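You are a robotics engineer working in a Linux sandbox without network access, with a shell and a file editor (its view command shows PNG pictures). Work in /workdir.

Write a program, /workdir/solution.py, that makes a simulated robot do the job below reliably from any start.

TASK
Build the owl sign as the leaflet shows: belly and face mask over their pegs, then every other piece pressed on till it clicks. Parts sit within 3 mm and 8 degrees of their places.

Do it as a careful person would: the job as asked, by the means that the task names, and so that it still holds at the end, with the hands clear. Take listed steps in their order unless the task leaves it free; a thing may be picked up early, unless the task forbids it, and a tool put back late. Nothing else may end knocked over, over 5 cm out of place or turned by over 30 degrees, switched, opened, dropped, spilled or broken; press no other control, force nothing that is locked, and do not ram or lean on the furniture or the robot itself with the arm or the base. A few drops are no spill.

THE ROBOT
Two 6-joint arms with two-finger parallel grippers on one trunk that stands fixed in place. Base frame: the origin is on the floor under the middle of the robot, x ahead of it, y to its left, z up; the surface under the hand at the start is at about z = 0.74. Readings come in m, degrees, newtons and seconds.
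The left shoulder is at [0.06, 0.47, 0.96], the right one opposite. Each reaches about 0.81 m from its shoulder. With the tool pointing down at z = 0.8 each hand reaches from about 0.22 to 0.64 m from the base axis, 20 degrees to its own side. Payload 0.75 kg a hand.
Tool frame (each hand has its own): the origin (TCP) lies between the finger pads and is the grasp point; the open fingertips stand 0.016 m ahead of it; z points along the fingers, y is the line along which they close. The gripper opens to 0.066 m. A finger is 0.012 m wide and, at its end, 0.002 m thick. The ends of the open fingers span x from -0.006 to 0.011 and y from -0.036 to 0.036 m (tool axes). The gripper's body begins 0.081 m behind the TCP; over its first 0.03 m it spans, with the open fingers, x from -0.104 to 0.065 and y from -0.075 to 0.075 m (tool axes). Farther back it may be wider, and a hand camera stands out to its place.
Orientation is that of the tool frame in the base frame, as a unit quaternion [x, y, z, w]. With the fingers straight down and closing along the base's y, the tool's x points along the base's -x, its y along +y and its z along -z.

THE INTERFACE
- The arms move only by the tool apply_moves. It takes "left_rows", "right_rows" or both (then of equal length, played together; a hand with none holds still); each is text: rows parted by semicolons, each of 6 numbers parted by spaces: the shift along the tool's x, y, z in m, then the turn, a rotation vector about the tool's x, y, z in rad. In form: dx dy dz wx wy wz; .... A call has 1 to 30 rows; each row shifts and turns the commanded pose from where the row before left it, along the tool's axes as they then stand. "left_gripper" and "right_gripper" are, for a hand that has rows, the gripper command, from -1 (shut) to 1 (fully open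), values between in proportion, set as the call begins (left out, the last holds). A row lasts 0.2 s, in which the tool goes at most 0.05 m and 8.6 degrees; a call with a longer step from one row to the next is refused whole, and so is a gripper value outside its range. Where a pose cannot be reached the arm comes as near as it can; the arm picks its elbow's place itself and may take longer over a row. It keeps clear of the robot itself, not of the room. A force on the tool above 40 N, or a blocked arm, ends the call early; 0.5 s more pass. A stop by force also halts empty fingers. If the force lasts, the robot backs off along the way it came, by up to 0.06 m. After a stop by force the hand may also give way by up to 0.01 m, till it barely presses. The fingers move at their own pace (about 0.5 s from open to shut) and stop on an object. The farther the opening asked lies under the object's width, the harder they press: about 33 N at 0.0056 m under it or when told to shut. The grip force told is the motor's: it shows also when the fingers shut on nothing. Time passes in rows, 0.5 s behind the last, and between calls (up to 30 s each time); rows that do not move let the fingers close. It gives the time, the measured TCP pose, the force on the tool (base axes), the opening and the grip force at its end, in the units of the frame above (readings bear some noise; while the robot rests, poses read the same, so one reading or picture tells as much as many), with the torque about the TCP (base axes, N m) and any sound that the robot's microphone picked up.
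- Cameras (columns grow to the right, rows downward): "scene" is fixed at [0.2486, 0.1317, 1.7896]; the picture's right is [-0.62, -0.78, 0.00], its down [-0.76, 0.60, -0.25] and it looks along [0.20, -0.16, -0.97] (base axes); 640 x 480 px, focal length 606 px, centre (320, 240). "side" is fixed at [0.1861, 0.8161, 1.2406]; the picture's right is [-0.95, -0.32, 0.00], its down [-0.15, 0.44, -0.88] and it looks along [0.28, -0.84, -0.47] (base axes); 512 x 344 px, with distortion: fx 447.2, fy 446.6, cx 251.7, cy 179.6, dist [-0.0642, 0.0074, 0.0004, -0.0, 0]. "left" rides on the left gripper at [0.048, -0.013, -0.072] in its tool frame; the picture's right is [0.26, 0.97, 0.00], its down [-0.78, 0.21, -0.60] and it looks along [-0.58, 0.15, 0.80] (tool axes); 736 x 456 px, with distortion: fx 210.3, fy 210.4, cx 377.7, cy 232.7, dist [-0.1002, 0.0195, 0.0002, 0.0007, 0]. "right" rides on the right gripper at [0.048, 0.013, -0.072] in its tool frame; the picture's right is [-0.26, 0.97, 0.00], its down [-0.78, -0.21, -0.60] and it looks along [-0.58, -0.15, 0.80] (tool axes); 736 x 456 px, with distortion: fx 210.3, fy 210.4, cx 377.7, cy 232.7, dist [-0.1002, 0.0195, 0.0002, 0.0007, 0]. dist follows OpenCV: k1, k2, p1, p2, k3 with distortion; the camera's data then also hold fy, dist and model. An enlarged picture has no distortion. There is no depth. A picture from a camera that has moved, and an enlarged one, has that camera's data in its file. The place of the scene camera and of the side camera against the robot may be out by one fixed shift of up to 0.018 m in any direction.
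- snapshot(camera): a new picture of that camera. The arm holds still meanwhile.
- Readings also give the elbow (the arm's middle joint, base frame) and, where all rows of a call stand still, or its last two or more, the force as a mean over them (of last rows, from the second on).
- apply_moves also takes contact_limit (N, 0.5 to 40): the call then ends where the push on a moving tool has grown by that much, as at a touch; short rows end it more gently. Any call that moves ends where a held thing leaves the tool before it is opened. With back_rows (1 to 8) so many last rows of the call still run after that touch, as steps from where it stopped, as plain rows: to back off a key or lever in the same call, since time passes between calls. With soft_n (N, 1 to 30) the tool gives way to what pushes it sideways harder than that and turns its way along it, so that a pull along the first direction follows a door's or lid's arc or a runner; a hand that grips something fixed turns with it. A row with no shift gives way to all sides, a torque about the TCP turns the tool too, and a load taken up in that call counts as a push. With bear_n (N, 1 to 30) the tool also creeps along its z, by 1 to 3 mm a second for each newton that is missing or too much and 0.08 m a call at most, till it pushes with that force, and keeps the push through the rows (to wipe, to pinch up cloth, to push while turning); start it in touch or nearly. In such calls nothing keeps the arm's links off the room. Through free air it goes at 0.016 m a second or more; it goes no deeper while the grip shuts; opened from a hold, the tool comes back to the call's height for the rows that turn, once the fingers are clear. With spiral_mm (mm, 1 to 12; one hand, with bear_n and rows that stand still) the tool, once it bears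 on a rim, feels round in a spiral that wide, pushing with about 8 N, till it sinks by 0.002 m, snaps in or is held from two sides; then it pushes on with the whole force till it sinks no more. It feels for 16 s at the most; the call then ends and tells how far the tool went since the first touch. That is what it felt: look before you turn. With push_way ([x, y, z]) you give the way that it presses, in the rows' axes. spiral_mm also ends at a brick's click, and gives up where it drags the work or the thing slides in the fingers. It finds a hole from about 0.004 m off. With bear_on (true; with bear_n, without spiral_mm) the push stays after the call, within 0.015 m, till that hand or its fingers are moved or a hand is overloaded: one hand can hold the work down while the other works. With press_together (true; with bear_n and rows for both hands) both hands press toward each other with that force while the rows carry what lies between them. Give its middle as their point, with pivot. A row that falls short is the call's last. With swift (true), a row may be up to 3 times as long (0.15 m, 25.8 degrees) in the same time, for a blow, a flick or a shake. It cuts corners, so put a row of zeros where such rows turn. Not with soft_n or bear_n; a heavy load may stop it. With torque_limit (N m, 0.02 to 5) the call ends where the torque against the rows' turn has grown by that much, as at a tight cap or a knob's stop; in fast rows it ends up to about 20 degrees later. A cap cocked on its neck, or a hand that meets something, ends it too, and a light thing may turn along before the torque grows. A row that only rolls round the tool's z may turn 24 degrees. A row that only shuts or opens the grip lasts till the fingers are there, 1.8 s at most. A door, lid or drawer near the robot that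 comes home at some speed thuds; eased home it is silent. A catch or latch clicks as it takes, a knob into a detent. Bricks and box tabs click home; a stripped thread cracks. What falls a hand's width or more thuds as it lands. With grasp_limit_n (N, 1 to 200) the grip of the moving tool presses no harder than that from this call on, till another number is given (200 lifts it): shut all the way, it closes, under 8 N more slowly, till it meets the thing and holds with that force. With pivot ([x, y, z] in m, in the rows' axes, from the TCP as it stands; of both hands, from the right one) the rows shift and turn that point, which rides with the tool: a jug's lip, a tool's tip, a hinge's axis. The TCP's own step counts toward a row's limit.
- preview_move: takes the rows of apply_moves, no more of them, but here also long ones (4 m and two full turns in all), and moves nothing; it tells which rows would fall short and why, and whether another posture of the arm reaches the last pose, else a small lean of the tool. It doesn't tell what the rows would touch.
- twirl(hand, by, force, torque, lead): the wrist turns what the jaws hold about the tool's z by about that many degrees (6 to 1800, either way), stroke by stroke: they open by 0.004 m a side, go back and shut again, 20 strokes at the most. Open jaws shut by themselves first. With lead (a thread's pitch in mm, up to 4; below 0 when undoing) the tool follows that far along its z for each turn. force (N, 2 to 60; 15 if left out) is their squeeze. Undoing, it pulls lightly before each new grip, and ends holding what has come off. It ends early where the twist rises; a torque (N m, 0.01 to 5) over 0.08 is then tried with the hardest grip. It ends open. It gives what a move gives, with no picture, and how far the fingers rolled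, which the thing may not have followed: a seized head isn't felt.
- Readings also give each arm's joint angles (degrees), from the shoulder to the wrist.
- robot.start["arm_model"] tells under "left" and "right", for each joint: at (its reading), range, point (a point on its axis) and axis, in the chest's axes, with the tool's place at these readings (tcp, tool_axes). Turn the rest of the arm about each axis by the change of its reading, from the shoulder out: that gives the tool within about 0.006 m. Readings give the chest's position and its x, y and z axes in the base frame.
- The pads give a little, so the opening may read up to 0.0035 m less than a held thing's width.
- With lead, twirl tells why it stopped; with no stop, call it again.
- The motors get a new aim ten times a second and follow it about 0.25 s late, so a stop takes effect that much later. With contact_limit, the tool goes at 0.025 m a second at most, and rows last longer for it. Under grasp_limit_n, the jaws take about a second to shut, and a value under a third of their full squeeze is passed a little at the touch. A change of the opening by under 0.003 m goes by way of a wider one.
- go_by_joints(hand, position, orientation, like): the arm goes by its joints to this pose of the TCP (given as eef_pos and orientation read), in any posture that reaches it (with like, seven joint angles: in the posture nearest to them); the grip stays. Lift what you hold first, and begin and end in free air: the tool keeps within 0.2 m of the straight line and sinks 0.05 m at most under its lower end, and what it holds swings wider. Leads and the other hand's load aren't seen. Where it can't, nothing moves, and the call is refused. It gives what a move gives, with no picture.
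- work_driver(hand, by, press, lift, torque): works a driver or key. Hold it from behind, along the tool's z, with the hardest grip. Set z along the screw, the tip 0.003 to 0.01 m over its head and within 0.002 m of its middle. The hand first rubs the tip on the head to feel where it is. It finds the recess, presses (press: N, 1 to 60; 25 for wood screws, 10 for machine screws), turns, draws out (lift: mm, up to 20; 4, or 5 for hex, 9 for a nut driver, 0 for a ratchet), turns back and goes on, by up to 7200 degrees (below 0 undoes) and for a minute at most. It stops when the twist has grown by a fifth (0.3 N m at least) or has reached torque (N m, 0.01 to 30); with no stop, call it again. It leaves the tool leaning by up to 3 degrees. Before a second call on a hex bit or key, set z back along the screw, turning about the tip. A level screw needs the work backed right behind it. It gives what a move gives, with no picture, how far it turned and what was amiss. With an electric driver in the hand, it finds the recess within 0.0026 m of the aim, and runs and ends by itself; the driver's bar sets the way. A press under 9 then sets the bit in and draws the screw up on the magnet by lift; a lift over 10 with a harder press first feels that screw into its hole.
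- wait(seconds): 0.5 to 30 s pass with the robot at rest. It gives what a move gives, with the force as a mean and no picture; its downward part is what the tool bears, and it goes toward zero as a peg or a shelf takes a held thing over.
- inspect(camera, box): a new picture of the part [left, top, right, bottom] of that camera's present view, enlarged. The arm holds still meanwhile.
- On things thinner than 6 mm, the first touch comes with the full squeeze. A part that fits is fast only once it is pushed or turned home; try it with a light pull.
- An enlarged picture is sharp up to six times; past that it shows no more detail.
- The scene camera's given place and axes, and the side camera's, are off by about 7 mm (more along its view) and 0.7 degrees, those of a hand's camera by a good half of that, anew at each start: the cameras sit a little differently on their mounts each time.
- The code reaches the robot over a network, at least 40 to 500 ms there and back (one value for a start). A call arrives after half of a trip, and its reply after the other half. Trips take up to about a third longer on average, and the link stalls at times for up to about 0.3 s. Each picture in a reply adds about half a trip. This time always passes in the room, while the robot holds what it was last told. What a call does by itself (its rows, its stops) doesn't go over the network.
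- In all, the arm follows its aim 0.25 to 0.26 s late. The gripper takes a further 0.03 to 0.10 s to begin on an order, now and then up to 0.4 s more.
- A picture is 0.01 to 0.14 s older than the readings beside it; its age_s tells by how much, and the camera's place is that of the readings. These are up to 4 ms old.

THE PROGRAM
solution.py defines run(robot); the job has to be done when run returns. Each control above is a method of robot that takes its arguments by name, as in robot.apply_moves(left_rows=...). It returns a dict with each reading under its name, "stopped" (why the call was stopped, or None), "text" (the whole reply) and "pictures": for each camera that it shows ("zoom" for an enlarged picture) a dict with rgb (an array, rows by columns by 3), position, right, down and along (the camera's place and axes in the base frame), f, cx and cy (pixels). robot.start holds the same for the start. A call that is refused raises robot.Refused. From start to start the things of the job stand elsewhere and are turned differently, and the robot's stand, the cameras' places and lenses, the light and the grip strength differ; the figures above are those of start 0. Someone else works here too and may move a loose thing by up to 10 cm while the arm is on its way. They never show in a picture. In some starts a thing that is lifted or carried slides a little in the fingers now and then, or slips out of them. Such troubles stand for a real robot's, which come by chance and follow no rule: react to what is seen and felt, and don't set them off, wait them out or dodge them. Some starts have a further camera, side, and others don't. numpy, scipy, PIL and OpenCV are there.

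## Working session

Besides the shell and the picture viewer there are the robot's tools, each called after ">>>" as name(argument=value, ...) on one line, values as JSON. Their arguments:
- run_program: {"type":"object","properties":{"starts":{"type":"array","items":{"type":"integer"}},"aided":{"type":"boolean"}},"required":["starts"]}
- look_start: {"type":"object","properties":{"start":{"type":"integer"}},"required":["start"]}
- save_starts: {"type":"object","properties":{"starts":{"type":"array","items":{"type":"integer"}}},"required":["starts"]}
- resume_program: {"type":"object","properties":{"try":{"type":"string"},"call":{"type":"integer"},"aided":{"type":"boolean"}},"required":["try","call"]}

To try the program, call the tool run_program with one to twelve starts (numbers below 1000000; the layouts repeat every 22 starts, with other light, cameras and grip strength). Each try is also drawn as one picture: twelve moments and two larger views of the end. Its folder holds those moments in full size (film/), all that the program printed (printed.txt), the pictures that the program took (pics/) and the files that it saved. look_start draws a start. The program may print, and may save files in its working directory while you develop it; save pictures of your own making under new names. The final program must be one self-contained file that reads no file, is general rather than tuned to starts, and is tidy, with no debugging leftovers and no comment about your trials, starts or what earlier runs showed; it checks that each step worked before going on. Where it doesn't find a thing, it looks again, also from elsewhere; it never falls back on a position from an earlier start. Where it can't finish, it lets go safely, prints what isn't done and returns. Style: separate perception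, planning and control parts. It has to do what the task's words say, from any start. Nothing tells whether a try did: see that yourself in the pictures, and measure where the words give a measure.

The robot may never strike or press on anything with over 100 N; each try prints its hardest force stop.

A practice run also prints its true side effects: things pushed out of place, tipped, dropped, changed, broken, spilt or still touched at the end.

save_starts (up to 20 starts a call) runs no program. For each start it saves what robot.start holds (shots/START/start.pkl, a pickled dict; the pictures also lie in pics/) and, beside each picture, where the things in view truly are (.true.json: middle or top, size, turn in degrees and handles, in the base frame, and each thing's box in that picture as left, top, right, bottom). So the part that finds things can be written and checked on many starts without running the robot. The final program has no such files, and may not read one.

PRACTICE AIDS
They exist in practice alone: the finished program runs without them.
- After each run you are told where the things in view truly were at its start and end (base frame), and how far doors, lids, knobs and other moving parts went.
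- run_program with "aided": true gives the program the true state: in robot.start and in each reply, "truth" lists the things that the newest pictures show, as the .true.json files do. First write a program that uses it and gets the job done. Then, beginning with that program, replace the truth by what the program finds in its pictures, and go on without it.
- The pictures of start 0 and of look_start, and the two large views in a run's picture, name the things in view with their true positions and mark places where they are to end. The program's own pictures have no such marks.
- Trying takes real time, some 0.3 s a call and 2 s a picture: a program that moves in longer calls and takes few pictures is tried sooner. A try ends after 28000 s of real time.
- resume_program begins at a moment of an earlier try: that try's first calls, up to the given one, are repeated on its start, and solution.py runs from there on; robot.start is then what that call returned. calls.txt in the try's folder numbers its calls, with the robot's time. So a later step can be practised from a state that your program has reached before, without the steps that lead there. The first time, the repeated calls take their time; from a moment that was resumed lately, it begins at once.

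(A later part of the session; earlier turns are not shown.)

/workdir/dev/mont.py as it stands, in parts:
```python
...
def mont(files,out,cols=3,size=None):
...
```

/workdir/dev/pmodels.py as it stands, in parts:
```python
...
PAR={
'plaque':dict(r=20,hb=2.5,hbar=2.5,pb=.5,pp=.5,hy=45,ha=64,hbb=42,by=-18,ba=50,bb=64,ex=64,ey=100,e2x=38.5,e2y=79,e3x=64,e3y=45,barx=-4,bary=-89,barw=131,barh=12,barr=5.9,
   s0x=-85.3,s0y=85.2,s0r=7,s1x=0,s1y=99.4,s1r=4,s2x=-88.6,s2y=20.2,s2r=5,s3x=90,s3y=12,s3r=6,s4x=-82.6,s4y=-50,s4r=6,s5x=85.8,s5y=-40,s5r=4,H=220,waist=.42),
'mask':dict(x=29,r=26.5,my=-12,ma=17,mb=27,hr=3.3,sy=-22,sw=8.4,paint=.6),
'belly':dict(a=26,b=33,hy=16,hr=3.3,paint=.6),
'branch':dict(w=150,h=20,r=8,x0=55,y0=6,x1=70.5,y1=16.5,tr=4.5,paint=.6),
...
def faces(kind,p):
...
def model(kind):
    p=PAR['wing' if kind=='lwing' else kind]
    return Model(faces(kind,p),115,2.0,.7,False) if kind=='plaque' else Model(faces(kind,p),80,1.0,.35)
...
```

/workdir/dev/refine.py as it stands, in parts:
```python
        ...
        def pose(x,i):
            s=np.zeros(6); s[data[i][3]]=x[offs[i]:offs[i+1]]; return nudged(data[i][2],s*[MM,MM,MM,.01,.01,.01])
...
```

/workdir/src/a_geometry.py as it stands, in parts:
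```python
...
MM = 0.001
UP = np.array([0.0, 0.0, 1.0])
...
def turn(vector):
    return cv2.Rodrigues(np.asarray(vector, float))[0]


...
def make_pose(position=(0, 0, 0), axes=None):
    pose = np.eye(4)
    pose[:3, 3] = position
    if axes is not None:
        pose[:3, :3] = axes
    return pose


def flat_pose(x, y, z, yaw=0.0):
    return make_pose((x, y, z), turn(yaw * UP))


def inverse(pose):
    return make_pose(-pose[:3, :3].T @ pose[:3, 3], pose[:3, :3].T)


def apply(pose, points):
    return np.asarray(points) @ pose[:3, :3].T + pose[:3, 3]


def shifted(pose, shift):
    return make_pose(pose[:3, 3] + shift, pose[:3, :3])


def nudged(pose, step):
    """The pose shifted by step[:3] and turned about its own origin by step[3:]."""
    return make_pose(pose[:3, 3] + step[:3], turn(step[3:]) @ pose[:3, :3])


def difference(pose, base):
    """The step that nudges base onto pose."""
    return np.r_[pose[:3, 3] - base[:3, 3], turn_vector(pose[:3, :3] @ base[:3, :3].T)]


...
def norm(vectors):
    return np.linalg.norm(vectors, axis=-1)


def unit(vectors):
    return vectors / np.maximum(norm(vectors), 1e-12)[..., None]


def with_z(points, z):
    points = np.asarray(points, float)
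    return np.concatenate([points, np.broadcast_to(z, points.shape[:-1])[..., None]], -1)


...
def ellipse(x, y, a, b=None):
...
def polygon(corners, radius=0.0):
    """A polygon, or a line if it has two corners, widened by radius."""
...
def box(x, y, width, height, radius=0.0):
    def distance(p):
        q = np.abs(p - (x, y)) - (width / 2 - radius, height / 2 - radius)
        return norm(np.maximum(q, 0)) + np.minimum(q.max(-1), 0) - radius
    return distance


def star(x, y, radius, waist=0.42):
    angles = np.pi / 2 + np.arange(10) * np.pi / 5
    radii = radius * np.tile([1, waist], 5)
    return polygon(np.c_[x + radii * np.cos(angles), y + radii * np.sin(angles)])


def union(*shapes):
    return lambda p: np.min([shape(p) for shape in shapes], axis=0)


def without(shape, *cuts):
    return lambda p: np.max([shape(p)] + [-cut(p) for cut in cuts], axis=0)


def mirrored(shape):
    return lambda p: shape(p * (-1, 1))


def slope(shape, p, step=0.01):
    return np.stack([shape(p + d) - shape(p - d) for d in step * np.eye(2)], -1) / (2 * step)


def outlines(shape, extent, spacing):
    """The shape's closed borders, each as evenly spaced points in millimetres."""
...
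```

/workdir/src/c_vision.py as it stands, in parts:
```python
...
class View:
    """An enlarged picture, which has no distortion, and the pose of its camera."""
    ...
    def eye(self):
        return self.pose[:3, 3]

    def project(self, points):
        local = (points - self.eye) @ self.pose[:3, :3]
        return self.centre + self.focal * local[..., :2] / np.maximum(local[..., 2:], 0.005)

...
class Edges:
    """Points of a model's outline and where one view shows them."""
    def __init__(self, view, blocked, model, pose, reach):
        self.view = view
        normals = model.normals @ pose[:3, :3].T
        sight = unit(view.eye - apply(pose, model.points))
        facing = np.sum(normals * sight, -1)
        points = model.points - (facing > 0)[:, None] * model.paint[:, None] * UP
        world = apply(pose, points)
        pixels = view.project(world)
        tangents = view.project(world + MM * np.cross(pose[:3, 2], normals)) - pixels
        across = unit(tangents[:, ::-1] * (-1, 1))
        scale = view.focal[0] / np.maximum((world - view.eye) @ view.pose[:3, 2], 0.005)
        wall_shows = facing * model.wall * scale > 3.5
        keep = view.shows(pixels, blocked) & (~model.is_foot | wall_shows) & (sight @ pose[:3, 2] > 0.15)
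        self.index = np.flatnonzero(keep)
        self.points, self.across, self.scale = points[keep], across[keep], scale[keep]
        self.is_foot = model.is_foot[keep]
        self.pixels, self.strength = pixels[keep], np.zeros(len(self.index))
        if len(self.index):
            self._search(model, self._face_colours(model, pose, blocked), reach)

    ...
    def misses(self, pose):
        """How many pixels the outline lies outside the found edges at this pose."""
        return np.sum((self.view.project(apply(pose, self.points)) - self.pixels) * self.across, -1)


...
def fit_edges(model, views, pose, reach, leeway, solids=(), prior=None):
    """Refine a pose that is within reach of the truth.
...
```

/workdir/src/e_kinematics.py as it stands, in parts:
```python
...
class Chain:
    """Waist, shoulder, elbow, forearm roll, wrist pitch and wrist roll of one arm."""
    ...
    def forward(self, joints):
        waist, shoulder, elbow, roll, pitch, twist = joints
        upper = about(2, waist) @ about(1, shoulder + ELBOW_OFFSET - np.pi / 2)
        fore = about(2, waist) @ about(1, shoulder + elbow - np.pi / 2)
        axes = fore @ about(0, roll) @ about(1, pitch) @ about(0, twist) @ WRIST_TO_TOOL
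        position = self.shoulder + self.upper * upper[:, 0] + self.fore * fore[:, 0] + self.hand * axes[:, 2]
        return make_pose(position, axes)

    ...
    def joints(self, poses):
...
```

View /workdir/view/a.png

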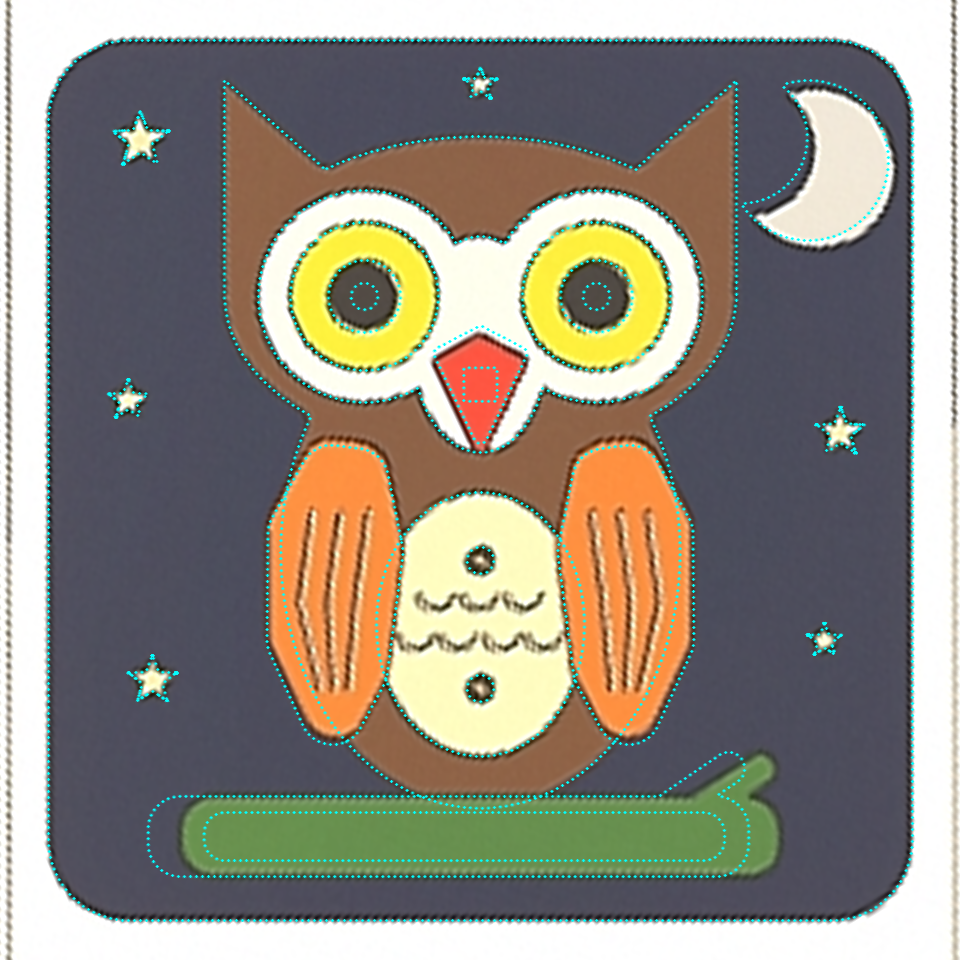

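```bash
cd /workdir && cat >> dev/leaf.py <<'EOF'
from scipy.optimize import least_squares
out=cv2.warpPerspective(im,H,(960,960),flags=cv2.INTER_CUBIC)
f=out.astype(np.float32)
def fitk(kind,x,y,seed):
    p=PAR['wing' if kind=='lwing' else kind]; sh=faces(kind,p)[0].shape
    c=f[int((120-seed[1])*S),int((seed[0]+120)*S)]
    m=(np.linalg.norm(f-c,axis=-1)<(22 if kind=='branch' else 55)).astype(np.uint8)
    n,lab=cv2.connectedComponents(m); m=(lab==lab[int((120-seed[1])*S),int((seed[0]+120)*S)]).astype(np.uint8)
    ct=max(cv2.findContours(m,cv2.RETR_EXTERNAL,cv2.CHAIN_APPROX_NONE)[0],key=len)[:,0]
    P=np.c_[ct[:,0]/S-120,120-ct[:,1]/S]
    def res(v):
        R=turn(UP*np.radians(v[2]))[:2,:2]; return sh((P-v[:2])@R)-v[3]
    r=least_squares(res,[x,y,0,-.5],loss='soft_l1',f_scale=.2); print(kind,r.x.round(2),np.std(r.fun).round(2))
fitk('wing',37,-26,(37,0));fitk('lwing',-37,-26,(-37,0));fitk('beak',0,23,(0,24));fitk('moon',84,78,(95,78));fitk('branch',0,-89,(0,-89));fitk('eye',29,46,(43,46));fitk('belly',0,-36,(0,-10))
EOF
python3 dev/leaf.py | tail -7; python3 - <<'EOF'
import json
d=json.load(open('/workdir/shots/0/pics/000_scene.true.json'))
for t in d['things']: print(t)
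EOF
```

```text
wing [ 36.61 -25.47   0.    -1.  ] 0.27
lwing [-36.76 -25.41   0.63  -0.96] 0.21
beak [-0.12 21.67  0.05 -1.02] 0.16
moon [83.79 77.98  2.34 -0.9 ] 0.21
branch [  0.18 -88.92   0.    -1.38] 0.53
eye [28.96 46.    6.79 -1.46] 0.39
belly [ -0.05 -32.37  -0.28  -4.57] 3.93
{'name': 'owl plaque', 'centre': [0.371, 0.017, 0.764], 'size': [0.216, 0.22, 0.031], 'yaw': -93.0, 'tilt': 0, 'foot_top_z': [0.749, 0.78], 'box': [244, 211, 413, 379]}
{'name': 'owl belly', 'centre': [0.545, 0.197, 0.754], 'size': [0.052, 0.066, 0.01], 'yaw': 134.0, 'tilt': 0, 'foot_top_z': [0.749, 0.759], 'box': [164, 263, 203, 294]}
{'name': 'owl face mask', 'centre': [0.401, 0.286, 0.754], 'size': [0.111, 0.066, 0.01], 'yaw': 154.0, 'tilt': 0, 'foot_top_z': [0.749, 0.759], 'box': [169, 344, 213, 412]}
{'name': 'owl branch', 'centre': [0.543, -0.17, 0.754], 'size': [0.15, 0.031, 0.01], 'yaw': -11.0, 'tilt': 0, 'foot_top_z': [0.749, 0.759], 'box': [324, 119, 376, 191]}
{'name': 'owl right wing', 'centre': [0.3, -0.156, 0.745], 'size': [0.034, 0.075, 0.01], 'yaw': 35.0, 'tilt': 0, 'foot_top_z': [0.74, 0.75], 'box': [419, 244, 441, 286]}
{'name': 'owl left wing', 'centre': [0.643, 0.329, 0.745], 'size': [0.034, 0.075, 0.01], 'yaw': 171.0, 'tilt': 0, 'foot_top_z': [0.74, 0.75], 'box': [69, 268, 112, 295]}
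{'name': 'owl beak', 'centre': [0.507, -0.317, 0.754], 'size': [0.023, 0.029, 0.01], 'yaw': -47.0, 'tilt': 0, 'foot_top_z': [0.749, 0.759], 'box': [416, 117, 433, 131]}
{'name': 'owl eye', 'centre': [0.381, -0.287, 0.754], 'size': [0.037, 0.037, 0.01], 'yaw': 115.0, 'tilt': 0, 'foot_top_z': [0.749, 0.759], 'box': [447, 176, 468, 195]}
{'name': 'owl eye', 'centre': [0.52, -0.246, 0.754], 'size': [0.037, 0.037, 0.01], 'yaw': 80.0, 'tilt': 0, 'foot_top_z': [0.749, 0.759], 'box': [380, 131, 401, 151]}
{'name': 'owl moon', 'centre': [0.521, 0.33, 0.754], 'size': [0.036, 0.04, 0.01], 'yaw': 85.0, 'tilt': 0, 'foot_top_z': [0.749, 0.759], 'box': [115, 324, 137, 349]}
{'name': 'beige work board', 'centre': [0.487, 0.016, 0.744], 'size': [0.68, 0.27, 0.009], 'yaw': -87.0, 'tilt': 0, 'foot_top_z': [0.74, 0.749], 'box': [85, 76, 479, 435]}
```

```bash
cd /workdir && cat > dev/lay.py <<'EOF'
import json,numpy as np
PL={'belly':(0,-36),'face mask':(0,46),'left wing':(-36,-27),'right wing':(36,-27),'beak':(0,22),'eye':(0,46),'moon':(84,78),'branch':(0,-89)}
SH=np.array([[.06,.47],[.06,-.47]])
for n in range(22):
    T={}
    for cam in ('scene','side','left','right'):
        try: d=json.load(open(f'/workdir/shots/{n}/pics/000_{cam}.true.json'))
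        except: continue
        for t in d['things']: T[(t['name'],tuple(t['centre']))]=t
    T=list(T.values()); p=[t for t in T if 'plaque' in t['name']][0]; a=np.radians(p['yaw']); R=np.array([[np.cos(a),-np.sin(a)],[np.sin(a),np.cos(a)]])
    s=f"{n:2d} P({p['centre'][0]:.2f},{p['centre'][1]:.2f},{p['yaw']:4.0f}) "
    for t in sorted(T,key=lambda t:t['name']):
        k=t['name'][4:]
        if k in PL:
            g=np.array(p['centre'][:2])+R@np.array(PL[k])/1e3
            d0=np.linalg.norm(SH-t['centre'][:2],axis=1); d1=np.linalg.norm(SH-g,axis=1); h=np.argmin(np.maximum(d0,d1))
            s+=f"{k[:2]+k[-1]}:{'LR'[h]}{d0[h]*100:.0f}/{d1[h]*100:.0f}{'t%d'%t['tilt'] if t['tilt']>3 else ''} "
    print(s)
EOF
python3 dev/lay.py
```

```text
 0 P(0.37,0.02, -93) bek:R47/59 bey:L56/53 brh:R57/54 eye:R37/60 eye:R51/60 fak:L39/58 leg:L60/50 mon:L48/66 rig:R40/53 
 1 P(0.48,-0.08, -91) bek:R64/59 bey:L68/67t11 brh:R28/51t6 eye:R41/60 eye:R51/60 fak:L53/72 leg:L46/65 mon:R66/58 rig:R37/53t17 
 2 P(0.49,0.03, -90) bek:R42/67 bey:L37/59 brh:R61/60t9 eye:R32/69 eye:R52/69 fak:L60/65 leg:L48/57 mon:R72/65t17 rig:R51/61 
 3 P(0.53,-0.02, -89) bek:R51/66 bey:L41/66t20 brh:R61/58t9 eye:R40/68 eye:R35/68t28 fak:L47/71 leg:L41/64t15 mon:L68/79 rig:R38/60t8 
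 4 P(0.49,-0.04,  -2) bek:R46/63 bey:L57/69 brh:R33/55t23 eye:R54/65 eye:R52/65 fak:L37/63 leg:L39/66t11 mon:L61/68 rig:R62/62t10 
 5 P(0.48,0.08, -89) bek:L60/59t90 bey:L29/55 brh:R56/64 eye:L71/60 eye:R51/72 fak:L65/60 leg:L53/53 mon:L43/69 rig:R39/64t9 
 6 P(0.46,-0.07, -91) bek:R60/58 bey:L50/65 brh:R42/51t39 eye:R45/60 eye:R62/60t27 fak:L57/70 leg:L44/63t12 mon:L71/79 rig:R49/52 
 7 P(0.52,0.01,  -5) bek:R39/68 bey:R56/64 brh:R46/60 eye:R57/70 eye:R34/70 fak:L58/62 leg:L46/64 mon:L48/68 rig:R43/67 
 8 P(0.49,0.03, -90) bek:L70/63 bey:L40/59t17 brh:R55/60 eye:R34/69 eye:R49/69 fak:L58/65t9 leg:L47/57 mon:L49/73 rig:R40/61 
 9 P(0.43,-0.11,  62) bek:R60/51 bey:R69/53 brh:R58/55t7 eye:R36/51 eye:R66/51t25 fak:L44/65 leg:L72/73t11 mon:L44/58 rig:R40/56t12 
10 P(0.37,0.07,   6) bek:R32/64 bey:L54/53 brh:R51/56 eye:R46/66 eye:R42/66 fak:L56/46 leg:L68/51 mon:L69/49 rig:R69/63 
11 P(0.50,0.03, -89) bek:R42/68 bey:L53/59 brh:R54/61 eye:R50/70 eye:R33/70 fak:L61/65 leg:L58/57t14 mon:L46/73 rig:R44/62 
12 P(0.49,-0.03, -90) bek:R53/63 bey:L47/63t11 brh:R39/56 eye:R71/65 eye:R54/65 fak:L66/69t8 leg:L54/61 mon:R73/62 rig:R58/57 
13 P(0.52,0.02,-179) bek:L63/65 bey:L41/61t11 brh:R59/74 eye:R54/64 eye:R56/64 fak:L57/67 leg:L47/64t11 mon:L58/64t29 rig:R47/67 
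14 P(0.49,0.03, -90) bek:R40/67 bey:L44/59 brh:R55/60 eye:R69/69 eye:R37/69 fak:L55/65 leg:L40/57 mon:L67/73t20 rig:R50/61 
15 P(0.46,-0.09, -92) bek:R66/57 bey:L49/67 brh:R48/49 eye:R67/58 eye:R35/58 fak:L69/72 leg:L49/65 mon:L53/81 rig:R48/51 
16 P(0.49,0.03, -90) bek:R59/67 bey:L48/59 brh:R54/60 eye:L60/65 eye:R36/69 fak:L40/65t7 leg:L39/57 mon:L69/73 rig:R55/61 
17 P(0.42,-0.01, 170) bek:R32/56t38 bey:L72/57 brh:R50/66 eye:R49/54 eye:R61/54 fak:L64/63 leg:L41/61 mon:L45/60 rig:R29/59 
18 P(0.54,0.03, -90) bek:R59/70 bey:L39/63 brh:R72/63 eye:R54/72 eye:R33/72 fak:L61/69 leg:L58/61 mon:L58/77 rig:R37/64 
19 P(0.54,-0.03, -90) bek:R42/67t40 bey:L42/66 brh:R56/59 eye:R69/69 eye:R43/69 fak:L68/72t10 leg:L48/64 mon:L56/80 rig:R39/61 
20 P(0.41,0.04,  -2) bek:R49/64 bey:L33/58 brh:R36/54 eye:R67/66 eye:R43/66t19 fak:L62/52t11 leg:L46/55t10 mon:L50/56 rig:R44/62 
21 P(0.48,0.03, -90) bek:R41/67t36 bey:L37/58 brh:R61/60 eye:R58/68 eye:R47/68 fak:L55/64 leg:L58/56 mon:R66/65 rig:R34/61t27 
```

```bash
cd /workdir
cat > src/b_models.py <<'EOF'


# ----------------------------------------------------------------------------
# The kit: shapes in millimetres, with z = 0 on a thing's coloured top
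# ----------------------------------------------------------------------------

THICKNESS = 10 * MM
PEG_LENGTH = 8 * MM


class Face:
    """A level face of one colour, and the edge of it that pictures show."""

    def __init__(self, shape, top, bottom, edge=None):
        self.shape, self.top, self.bottom, self.edge = shape, top, bottom, edge or shape


class Model:
    """Points and outward normals along the edges of a thing's faces, and along the foot of its wall."""

    def __init__(self, faces, extent, spacing, shade, feet):
        self.faces, self.shade = faces, shade
        axis = np.arange(-extent, extent, 2 * spacing)
        grid = np.stack(np.meshgrid(axis, axis), -1).reshape(-1, 2)
        rows = []
        for number, face in enumerate(faces):
            face.inner_points = with_z(grid[face.shape(grid) < -2.5], face.top) * MM
            for rank, border in enumerate(sorted(outlines(face.edge, extent, spacing), key=len, reverse=True)):
                normals = unit(slope(face.edge, border))
                aside = 0.5 * normals[:, ::-1] * (-1, 1)
                smooth = np.sum(unit(slope(face.edge, border + aside))
                                * unit(slope(face.edge, border - aside)), 1) > 0.85
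                for is_foot in range(2 if feet and rank == 0 else 1):
                    height = face.bottom if is_foot else face.top
                    rows += [(*point * MM, height * MM, *normal, 0, number, (face.top - face.bottom) * MM, is_foot)
                             for point, normal in zip(border[smooth], normals[smooth])]
        rows = np.array(rows)
        self.points, self.normals, self.face_index = rows[:, :3], rows[:, 3:6], rows[:, 6].astype(int)
        self.wall, self.is_foot = rows[:, 7], rows[:, 8] > 0


class Kind:
    """One sort of piece: its outline, colour and sockets."""

    def __init__(self, name, shape, tint, sockets, cuts=(), clicks=True):
        self.name, self.shape, self.tint, self.clicks = name, shape, tint, clicks
        self.sockets = with_z(sockets, -10.0) * MM
        self.model = Model([Face(without(shape, *cuts), 0, -10)], 80, 1.0, 0.35, feet=True)
        self.ring = with_z(outlines(shape, 80, 2.0)[0], 0.0) * MM
        self.middle = self.model.faces[0].inner_points.mean(0)
        self.radius = norm(self.ring - self.middle).max()
        self.area = cv2.contourArea((self.ring[:, :2] / MM).astype(np.float32)) * MM * MM

    def solid(self, pose):
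        """The lower and the upper ring of the piece at this pose."""
        return apply(pose, np.stack([self.ring - THICKNESS * UP, self.ring]))


WING_SHAPE = polygon([(-6, 27), (0.2, 27.8), (8.1, 13.6), (8.3, -12.9), (0, -31), (-5.7, -20.4), (-9.6, 9)], 8)
BELLY = Kind("belly", ellipse(0, 0, 26, 33), "white", [(0, 16), (0, -16)],
             [ellipse(0, 16, 3.3), ellipse(0, -16, 3.3)], clicks=False)
MASK = Kind("face mask", union(ellipse(29, 0, 26.5), ellipse(-29, 0, 26.5), ellipse(0, -12, 17, 27)), "white",
            [(29, 0), (-29, 0), (0, -22)],
            [ellipse(29, 0, 3.3), ellipse(-29, 0, 3.3), box(0, -22, 8.3, 8.3)], clicks=False)
RIGHT_WING = Kind("right wing", WING_SHAPE, "orange", [(0.3, 15.4), (0.3, -18.6)])
LEFT_WING = Kind("left wing", mirrored(WING_SHAPE), "orange", [(-0.3, 15.4), (-0.3, -18.6)])
BEAK = Kind("beak", polygon([(0, 12.84), (9.92, 7.69), (0, -13.04), (-9.92, 7.69)], 1.69), "red", [(0, 2.3)])
EYE = Kind("eye", ellipse(0, 0, 18.5), "yellow", [(0, 0)], [ellipse(0, 0, 9)])
MOON = Kind("moon", without(ellipse(0, 0, 20), ellipse(-16.72, 5.71, 16.43)), "white", [(8, 0)])
BRANCH = Kind("branch", union(box(0, 0, 150, 20, 8), polygon([(53.8, 6), (70, 17)], 4)), "green",
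              [(-52, 0), (36, 0)])
KINDS = (BELLY, MASK, LEFT_WING, RIGHT_WING, BEAK, EYE, MOON, BRANCH)

EAR = polygon([(39.3, 78.2), (64, 100), (64, 44.4)])
BODY = union(ellipse(0, 46, 64, 40), ellipse(0, -18, 50, 64), EAR, mirrored(EAR))
BAR = box(-4, -89, 130, 12, 5)
BASE = box(0, 0, 216, 220, 20)
PADS = [box(x, -27, 14, 56, 6) for x in (-37, 37)]
STARS = union(*[star(x, y, radius + 0.25, 0.43) for x, y, radius in
                [(-85, 85, 7), (0, 99, 4), (-88, 20, 5), (90, 12, 6), (-82, -50, 6), (86, -40, 4)]])
SKY = without(BASE, BODY, BAR)
PLAQUE = Model([Face(SKY, 0, -10, BASE), Face(SKY, 0, 0, lambda p: -STARS(p)), Face(BODY, 3, 0), Face(BAR, 3, 0)],
               115, 2.0, 0.7, feet=False)

# The leaflet's steps: each piece, and where its top ends up on the plaque.
STEPS = [(kind, flat_pose(x * MM, y * MM, z * MM)) for kind, x, y, z in [
    (BELLY, 0, -36, 13), (MASK, 0, 46, 13), (LEFT_WING, -36.7, -25.4, 23), (RIGHT_WING, 36.7, -25.4, 23),
    (BEAK, 0, 21.7, 23), (EYE, -29, 46, 23), (EYE, 29, 46, 23), (MOON, 84, 78, 10), (BRANCH, 0, -89, 13)]]
EOF
sed -i 's/points = model.points - (facing > 0)\[:, None\] \* model.paint\[:, None\] \* UP/points = model.points/' src/c_vision.py
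cat > dev/lib.py <<'EOF'
import sys,glob,pickle,time,json
for f in sorted(glob.glob('/workdir/src/*.py')): exec(compile(open(f).read(),f,'exec'))
np.set_printoptions(precision=2,suppress=True,linewidth=200)
sys.path.insert(0,'/workdir/dev')
from mont import mont
def draw(view,m,pose,blocked=None,reach=.001,im=None):
    if im is None: im=view.rgb.astype(np.uint8)[:,:,::-1].copy()
    e=Edges(view,view.blocked if blocked is None else blocked,m,pose,reach)
    if not len(e.index): return im
    r=e.misses(pose); px=view.project(apply(pose,e.points))
    for p,a,b,s in zip(px,r,e.strength,e.scale):
        cv2.circle(im,tuple(np.rint(p*16).astype(int).tolist()),20,(0,255,0) if abs(a)<max(1,.00025*s) and b>.3 else (0,0,255),-1,cv2.LINE_AA,4)
    return im
def rpose(r,h): return make_pose(r[h+'_eef_pos'],Rotation.from_quat(r[h+'_orientation']).as_matrix())
def dd(a,b):
    d=difference(a,b); return np.r_[d[:3]*1e3,np.degrees(d[3:])]
EOF
cat dev/mont.py; cat > dev/t2.py <<'EOF'
exec(open('/workdir/dev/lib.py').read())
ims=[];OUT=[]
for st in (0,21):
    L=pickle.load(open(f'runs/008_start{st}/log.pkl','rb'))
    th=[t for t in L[0]['truth'] if 'plaque' in t['name']][0]
    P=flat_pose(th['centre'][0],th['centre'][1],.759,np.radians(th['yaw']))
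    E=np.eye(3)
    for e in L:
        if e['tag'] in('plaque','small') and 'z' in e:
            v=View(e['z']); T=rpose(e['zr'],'left'); M=inverse(T)@v.given_pose
            v.pose=make_pose(T[:3,3],E@T[:3,:3])@M
            t0=time.time(); best=None
            for dx,dy in [(0,0)]+[(a,b) for a in(-1,0,1) for b in(-1,0,1) if a or b]:
                f=fit_edges(PLAQUE,[v],shifted(P,[dx*.012,dy*.012,0]),.008,[.02,.02,.01,.1,.1,.1])
                if best is None or f.support>best.support: best=f
                if best.support>.6: break
            f=fit_edges(PLAQUE,[v],best.pose,.002,[.02,.02,.01,.1,.1,.1])
            Tt=P@inverse(f.pose)@v.pose@inverse(M)
            if f.support>.5: E=Tt[:3,:3]@T[:3,:3].T
            d=dd(Tt,T); q=e['zr']['left_joint angles']
            print(st,e['tag'],f'{f.support:.2f} {f.count} {f.error:.2f} {time.time()-t0:.1f}',d,'tool',T[:3,:3].T@d[3:],q)
            OUT.append((st,e['tag'],T,Tt,M,e['aim'],f.support))
            ims.append(draw(v,PLAQUE,f.pose))
pickle.dump(OUT,open('dev/hand.pkl','wb'))
mont(ims[:12],'view/a.png',4,(368,228))
EOF
python3 dev/t2.py
```

```text
import cv2,sys,numpy as np
def mont(files,out,cols=3,size=None):
    ims=[cv2.imread(f) if isinstance(f,str) else f for f in files]
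    if size is None: size=(max(i.shape[1] for i in ims),max(i.shape[0] for i in ims))
    res=[]
    for i in ims:
        s=min(size[0]/i.shape[1],size[1]/i.shape[0])
        if s!=1: i=cv2.resize(i,None,fx=s,fy=s,interpolation=cv2.INTER_AREA if s<1 else cv2.INTER_CUBIC)
        c=np.zeros((size[1],size[0],3),np.uint8); c[:i.shape[0],:i.shape[1]]=i[:size[1],:size[0]]; res.append(c)
    while len(res)%cols: res.append(np.zeros_like(res[0]))
    cv2.imwrite(out,np.vstack([np.hstack(res[k:k+cols]) for k in range(0,len(res),cols)]))
if __name__=='__main__':
    a=sys.argv
    size=None
    if 'x' in a[3] and a[3].replace('x','').isdigit(): size=tuple(map(int,a.pop(3).split('x')))
    mont(a[3:],a[1],int(a[2]),size)Traceback (most recent call last):
  File "/workdir/dev/t2.py", line 10, in <module>
    v=View(e['z']); T=rpose(e['zr'],'left'); M=inverse(T)@v.given_pose
                      ~~~~~^^^^^^^^^^^^^^^^
  File "<string>", line 14, in rpose
KeyError: 'left_eef_pos'
```

```bash
cd /workdir && python3 - <<'EOF'
import pickle
L=pickle.load(open('runs/008_start0/log.pkl','rb'))
e=[e for e in L if 'z' in e][7]
print({k:(v if k!='truth' else len(v)) for k,v in e['zr'].items()}); print({k:v for k,v in e['z'].items() if k!='rgb'})
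EOF
sed -i "s/e\['zr'\]/e['r']/g" dev/t2.py; python3 dev/t2.py
```

```text
{'stopped': None, 'text': '1.19 times; it has an f, cx and cy of its own', '1.19 times; it has an f, cx and cy of its own': '', 'truth': 11}
{'position': array([0.2804, 0.1419, 0.917 ]), 'right': array([ 0.501 ,  0.8654, -0.0082]), 'down': array([ 0.6905, -0.394 ,  0.6065]), 'along': array([ 0.5216, -0.3097, -0.795 ]), 'f': 249.8, 'cx': 368.9, 'cy': 313.3, 'age_s': 0.092}
0 plaque 0.63 604 0.26 0.9 [ 4.7   5.11  1.4   4.31 -1.76 -3.96] tool [-4.28  1.81  3.97] [53.1, 20.3, 0.0, 93.0, 0.3, 66.6, 8.2]
0 plaque 0.47 450 0.33 1.6 [ 4.28  4.85  1.86  4.41 -1.62 -4.51] tool [-4.21  1.99  4.56] [53.2, 25.9, 0.0, 96.0, 0.2, 57.4, 8.1]
0 plaque 0.56 538 0.26 1.8 [ 1.9   4.19 -1.05  4.29 -1.86 -4.56] tool [-2.61  1.68  5.75] [56.5, 22.1, 0.0, 110.0, -8.2, 29.3, 18.4]
0 plaque 0.60 411 0.25 0.2 [ 0.29  3.77 -0.57  4.48 -1.26 -4.49] tool [-2.26  2.27  5.63] [48.2, 28.0, 0.0, 98.1, -2.0, 33.7, 4.8]
0 plaque 0.78 491 0.17 0.2 [ 0.79  4.43 -1.71  4.59 -2.13 -4.04] tool [-2.6   1.74  5.67] [57.5, 33.7, 0.0, 89.2, -9.6, 33.0, 19.3]
0 plaque 0.58 408 0.24 1.6 [ 7.42  4.01  3.35  4.5  -1.67 -4.31] tool [-3.36 -2.41  4.95] [59.3, 29.4, 0.0, 95.2, -11.9, 52.7, 75.7]
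0 plaque 0.64 323 0.22 0.1 [ 7.9   5.97  2.24  4.41 -1.39 -4.53] tool [-1.8  -4.25  4.54] [55.2, 29.5, 0.0, 92.5, -0.1, 57.9, 104.8]
0 plaque 0.92 484 0.13 0.2 [ 5.87  7.85  0.25  4.13 -1.09 -4.91] tool [ 1.27 -3.73  5.18] [53.4, 26.0, 0.0, 101.1, 5.3, 44.2, 154.7]
0 plaque 0.74 602 0.14 0.2 [ 1.55  6.44 -2.84  4.11 -1.18 -5.13] tool [ 0.04 -3.45  5.72] [52.9, 26.0, 0.0, 102.7, 15.7, 27.8, 150.2]
0 plaque 0.61 560 0.12 0.2 [ 1.8   6.36 -3.23  4.27 -1.37 -4.82] tool [ 0.45 -3.56  5.52] [52.8, 33.5, 0.0, 89.3, 13.2, 33.9, 153.2]
0 plaque 0.57 261 0.23 1.0 [ 3.11  7.51 -0.94  3.17 -0.54 -5.54] tool [-3.42 -2.76  4.66] [45.8, 22.8, 0.0, 108.7, 26.8, 49.3, 78.2]
0 plaque 0.53 513 0.15 1.3 [ 4.92  6.32  1.72  4.17 -1.49 -4.49] tool [-3.98  1.88  4.51] [54.8, 29.2, 0.0, 93.0, 0.2, 57.4, 10.1]
0 plaque 0.70 655 0.27 0.3 [ 0.84  9.45 -1.02  3.42 -0.91 -5.25] tool [1.65 3.56 4.97] [49.5, 27.0, 0.0, 100.2, 18.0, 47.0, -72.1]
0 plaque 0.69 622 0.13 0.2 [ 7.27  7.4   4.17  4.4  -1.76 -4.05] tool [2.8  2.48 4.98] [60.9, 27.4, 0.0, 97.3, -18.1, 51.2, -97.6]
0 small 0.66 608 0.23 0.2 [ 1.21  4.98 -0.47  4.38 -1.63 -4.63] tool [-2.47  1.95  5.78] [54.9, 26.9, 0.0, 104.1, -6.6, 29.9, 15.1]
0 small 0.66 611 0.22 0.3 [ 1.72  4.86 -0.45  4.36 -1.69 -4.63] tool [-2.49  1.88  5.79] [55.5, 26.9, 0.0, 104.2, -6.9, 30.0, 16.0]
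0 small 0.66 606 0.22 0.3 [ 1.45  5.   -0.51  4.39 -1.74 -4.53] tool [-2.5   1.88  5.75] [55.6, 26.8, 0.0, 102.9, -7.0, 30.6, 16.0]
0 small 0.66 604 0.22 0.3 [ 1.41  4.94 -0.47  4.39 -1.7  -4.6 ] tool [-2.49  1.91  5.79] [55.6, 26.9, 0.0, 103.6, -7.0, 30.2, 16.1]
0 small 0.67 626 0.21 0.3 [ 1.8   4.92 -0.58  4.4  -1.76 -4.5 ] tool [-2.65  1.84  5.68] [55.6, 24.4, 0.0, 103.6, -6.6, 33.5, 15.7]
0 small 0.68 619 0.22 0.3 [ 1.62  4.88 -0.74  4.41 -1.79 -4.53] tool [-2.49  1.86  5.79] [55.8, 25.9, 0.0, 103.8, -7.2, 30.0, 16.6]
21 plaque 0.68 655 0.28 1.1 [-5.81  5.51  0.62  0.24  2.01 -2.73] tool [1.25 1.62 2.72] [42.4, 32.8, 0.0, 72.7, 0.5, 74.6, -2.6]
21 plaque 0.63 602 0.30 0.2 [-5.26  5.13  0.89  0.45  2.05 -2.52] tool [1.14 1.8  2.5 ] [42.3, 37.0, 0.0, 76.2, 0.5, 66.3, -2.6]
21 plaque 0.60 580 0.29 0.2 [-3.85  5.23 -3.23  1.2   1.24 -2.21] tool [0.73 1.72 2.08] [43.8, 31.5, 0.0, 94.0, 0.7, 35.8, -1.7]
21 plaque 0.72 520 0.26 0.3 [-4.39  5.6  -2.04  1.01  1.52 -2.46] tool [1.17 1.8  2.19] [37.4, 39.8, 0.0, 76.4, 3.7, 44.1, -9.6]
21 plaque 0.83 580 0.24 0.3 [-3.74  6.63 -2.93  1.52  1.34 -2.31] tool [0.84 2.03 2.14] [46.5, 43.4, 0.0, 70.9, -0.5, 41.3, 1.6]
21 plaque 0.60 466 0.28 0.3 [-2.61  2.31 -0.41  1.23  2.38 -2.21] tool [-1.22  2.12  2.45] [47.3, 38.7, 0.0, 78.6, -9.4, 58.3, 61.4]
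21 plaque 0.69 388 0.22 0.2 [ 0.47 -0.78  1.23  0.31  2.48 -2.68] tool [-2.1   1.38  2.67] [44.1, 40.2, 0.0, 72.9, 0.1, 66.6, 93.7]
21 plaque 0.93 512 0.18 0.2 [ 5.25  1.1   1.38 -0.    1.9  -2.76] tool [-2.26 -0.5   2.42] [42.0, 36.7, 0.0, 82.6, 7.0, 53.4, 142.7]
21 plaque 0.78 669 0.21 0.3 [ 6.11  1.22  1.96  0.12  1.25 -2.78] tool [-2.2  -0.55  2.05] [41.5, 36.7, 0.0, 84.0, 18.8, 38.7, 138.8]
21 plaque 0.62 571 0.18 0.3 [ 5.87  1.71  1.86  0.06  1.17 -3.  ] tool [-2.25 -0.47  2.25] [42.3, 44.8, 0.0, 68.7, 16.7, 45.0, 142.7]
21 plaque 0.61 324 0.21 0.2 [ 1.2  -2.59  4.54 -1.37  1.73 -2.96] tool [-1.47  2.15  2.62] [34.7, 34.4, 0.0, 88.8, 23.7, 61.2, 72.5]
21 plaque 0.60 573 0.23 1.6 [-4.96  5.74  1.52  0.5   2.09 -2.62] tool [1.09 1.86 2.62] [43.9, 40.1, 0.0, 73.3, 0.5, 66.9, -0.9]
21 plaque 0.76 708 0.27 0.3 [-0.51  9.37  0.99 -0.44  1.35 -2.94] tool [ 1.85 -0.84  2.56] [38.6, 38.3, 0.0, 79.7, 16.8, 58.7, -79.5]
21 plaque 0.58 427 0.26 1.4 [ 5.85 10.89  0.89  1.18  1.89 -2.  ] tool [ 0.97 -1.62  2.32] [48.7, 37.1, 0.0, 82.5, -15.2, 54.5, -112.6]
21 small 0.67 624 0.29 0.3 [-3.87  6.34 -2.23  1.22  1.49 -2.28] tool [0.91 1.93 2.09] [43.2, 36.8, 0.0, 86.3, 1.2, 38.0, -2.4]
21 small 0.67 629 0.24 0.3 [-3.7   6.49 -1.94  1.27  1.51 -2.3 ] tool [0.9  1.98 2.11] [43.8, 36.8, 0.0, 86.3, 1.1, 38.0, -1.7]
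21 small 0.71 653 0.24 0.2 [-3.86  6.31 -2.15  1.3   1.49 -2.32] tool [0.89 1.99 2.14] [43.8, 36.7, 0.0, 85.2, 1.1, 38.6, -1.7]
21 small 0.67 624 0.24 0.2 [-3.76  6.53 -2.27  1.26  1.51 -2.29] tool [0.9  1.97 2.11] [43.8, 36.7, 0.0, 86.5, 1.1, 38.0, -1.6]
21 small 0.72 675 0.25 0.3 [-4.02  6.41 -2.    1.2   1.49 -2.39] tool [0.94 1.92 2.19] [43.8, 34.4, 0.0, 86.2, 1.1, 40.9, -1.7]
21 small 0.74 684 0.25 0.3 [-3.77  6.54 -2.25  1.34  1.44 -2.31] tool [0.87 1.99 2.13] [43.8, 35.1, 0.0, 86.2, 1.0, 38.1, -1.6]
```

```bash
cd /workdir && cat > dev/t3.py <<'EOF'
exec(open('/workdir/dev/lib.py').read())
from scipy.optimize import least_squares
OUT=pickle.load(open('dev/hand.pkl','rb'))
for st in (0,21):
    S=pickle.load(open(f'shots/{st}/start.pkl','rb')); K=Chain(S['arm_model']['left'],S['chest position'])
    D=[o for o in OUT if o[0]==st][:15]
    def run(name,f,n,pri):
        def res(v):
            R=[]
            for _,tag,T,Tt,M,aim,s in D:
                M2=nudged(M,v[:6]); d=dd(f(T,v[6:])@M2@inverse(M),Tt); R.append(d*[1,1,1,3,3,3])
            return np.r_[np.ravel(R),v/np.r_[[.004]*3,[.007]*3,pri]*.3]
        r=least_squares(res,np.zeros(6+n),x_scale=.01)
        e=r.fun[:len(D)*6].reshape(-1,6)/[1,1,1,3,3,3]
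        print(st,name,'rms',np.sqrt((e**2).mean(0)),'mount',r.x[:3]*1e3,np.degrees(r.x[3:6]),'par',r.x[6:]*57.3)
    run('const',lambda T,v:nudged(T,v),6,[.02]*3+[.1]*3)
    run('joints',lambda T,v:nudged(K.forward(K.joints(T)+v[:6]),np.r_[v[6:9],0,0,v[9]]),10,[.1]*6+[.002]*3+[.01])
    def base(T,v):
        B=make_pose(K.shoulder); return nudged(B,v[:6])@inverse(B)@K.forward(K.joints(T)+v[6:12])
    run('base+j',base,12,[.03]*3+[.05]*3+[.05]*6)
    run('const+j',lambda T,v:nudged(K.forward(K.joints(T)+v[6:12]),v[:6]),12,[.02]*3+[.1]*3+[.02]*6)
EOF
python3 dev/t3.py; python3 - <<'EOF'
exec(open('/workdir/dev/lib.py').read())
ims=[]
for st in (0,21):
    L=pickle.load(open(f'/workdir/runs/008_start{st}/log.pkl','rb'))
    ims+=[e['z']['rgb'][:,:,::-1] for e in L if e['tag']=='finger'][:4]
mont([ims[0],ims[1],ims[3],ims[6]],'/workdir/view/a.png',2)
EOF
```

```text
0 const rms [2.41 1.16 2.1  0.29 0.4  0.41] mount [-0.33 -1.1  -0.57] [-0.27 -0.02  0.69] par [ 0.21  0.36 -0.02  4.05 -1.31 -3.96]
0 joints rms [0.49 0.56 0.39 0.08 0.12 0.06] mount [ 0.23 -2.42 -5.02] [-0.14 -0.16 -0.03] par [-0.67  0.62 -0.1   3.98  2.11  1.75  0.33 -0.14  0.04 -0.01]
0 base+j rms [0.21 0.42 0.26 0.07 0.11 0.05] mount [ 0.23 -2.24 -5.17] [-0.13 -0.14  0.05] par [ 0.64 -0.11 -0.06  0.47 -0.46 -0.62 -0.62 -0.08  0.54  3.28  2.07  1.49]
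0 const+j rms [0.33 0.47 0.34 0.08 0.1  0.05] mount [ 0.18 -2.17 -5.24] [-0.12 -0.13  0.14] par [ 0.61 -0.09 -0.06  0.42 -0.52 -0.39 -1.02  0.12  0.42  3.28  2.06  1.24]
21 const rms [0.45 0.84 1.19 0.31 0.13 0.3 ] mount [ 5.37 -1.26  1.92] [-0.29  0.23  3.04] par [0.07 0.3  0.13 0.14 2.16 0.36]
21 joints rms [0.23 0.37 0.38 0.07 0.08 0.06] mount [ 4.22 -3.92 -0.99] [-0.21  0.17  0.03] par [ 0.32 -0.04 -0.41 -1.39  2.21  2.99  0.32  0.14 -0.13 -0.45]
21 base+j rms [0.21 0.39 0.34 0.06 0.09 0.06] mount [ 4.29 -3.91 -1.27] [-0.22  0.16  0.09] par [ 0.45  0.18 -0.21 -0.09  0.12  0.05  0.05 -0.36 -0.11 -1.27  2.22  3.09]
21 const+j rms [0.18 0.36 0.34 0.08 0.08 0.06] mount [ 4.37 -3.64 -1.18] [-0.21  0.16  0.36] par [ 0.35  0.16 -0.25 -0.    0.28 -0.19  0.21 -0.35 -0.24 -1.21  2.16  2.72]
```

View /workdir/view/a.png

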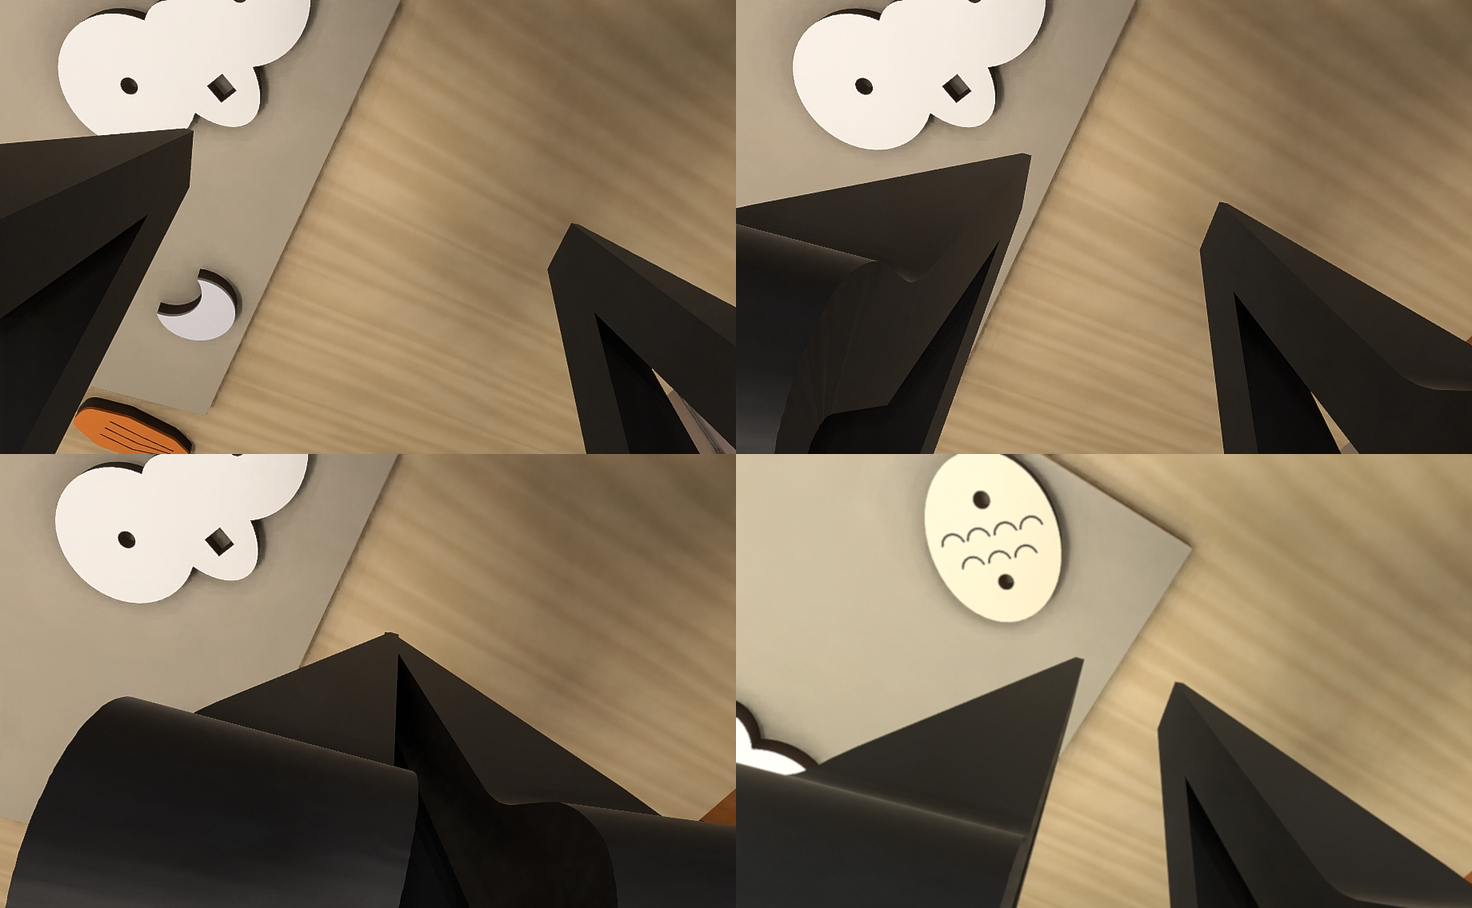

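```bash
cd /workdir
cat > dev/t4.py <<'EOF'
exec(open('/workdir/dev/lib.py').read())
from scipy.optimize import least_squares
MOUNT={0:[.23,-2.3,-5.1,-.13,-.14,.03],21:[4.28,-3.9,-1.2,-.22,.16,.06]}
for st in (0,21):
    L=pickle.load(open(f'/workdir/runs/008_start{st}/log.pkl','rb'))
    E=[e for e in L if e['tag']=='finger' and 'z' in e]
    V=[]
    for e in E:
        v=View(e['z']); T=rpose(e['r'],'left'); M=inverse(T)@v.given_pose; m=np.array(MOUNT[st]); v.pose=nudged(M,np.r_[m[:3]*MM,np.radians(m[3:])]); V.append((v,e['r']['left_gripper_width']))
    print(st,M[:3,3]*1e3,[w for v,w in V])
    if st==0:
        pts={'L tip far inner':([(193,131),(294.5,156)],-1),'L tip far outer':([(187,128),(287,153)],-1),'L tip near inner':([(189,186),(287,211)],-1),'R far inner':([(571,224),(484,202)],1),'R far outer':([(579,225),(491,204)],1),'R near':([(548,269),(464,250)],1),'R notch':([(595,314),(498,292)],1),'L notch':([(147,215),(263,240)],-1)}
        for k,(px,s) in pts.items():
            f=lambda p:np.concatenate([V[i][0].project(p*MM+[0,s*V[i][1]/2,0])-px[i] for i in range(2)])
            r=least_squares(f,[0,0,16.]); print(k,r.x,r.fun)
    ims=[]
    for v,w in V:
        im=np.clip((v.rgb/255)**.6*255,0,255).astype(np.uint8)[:,:,::-1].copy()
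        for s in(-1,1):
            for x in(-6,6):
                for t in(0,2):
                    p=v.project(np.array([x,s*(w*500+t),16])*MM); cv2.circle(im,tuple(np.rint(p).astype(int).tolist()),2,(0,0,255),-1)
        ims.append(im)
    if st==0: A=ims
mont([A[0],A[3],ims[0],ims[2]],'view/a.png',2)
EOF
python3 dev/t4.py
```

```text
0 [ 48.37 -12.87 -72.43] [0.066, 0.0328, 0.0171, 0.0]
L tip far inner [ 7.   -0.65 18.9 ] [ 0.13 -0.52 -0.13  0.53]
L tip far outer [ 6.42 -2.03 20.78] [ 0.09 -0.37 -0.1   0.38]
L tip near inner [-1.97 -0.02 16.35] [-0.15  0.64  0.15 -0.66]
R far inner [ 8.68 -0.41 15.19] [ 0.13 -0.54 -0.13  0.53]
R far outer [ 9.21  0.5  14.11] [-0.02  0.07  0.02 -0.06]
R near [-0.56 -0.77 14.15] [-0.01  0.02  0.01 -0.02]
R notch [ 2.93  1.08 -3.1 ] [ 0.08 -0.37 -0.08  0.36]
L notch [ 0.67 -2.45  0.44] [ 0.18 -0.81 -0.19  0.83]
21 [ 48.54 -12.86 -72.29] [0.0661, 0.0329, 0.0162, 0.0]
```

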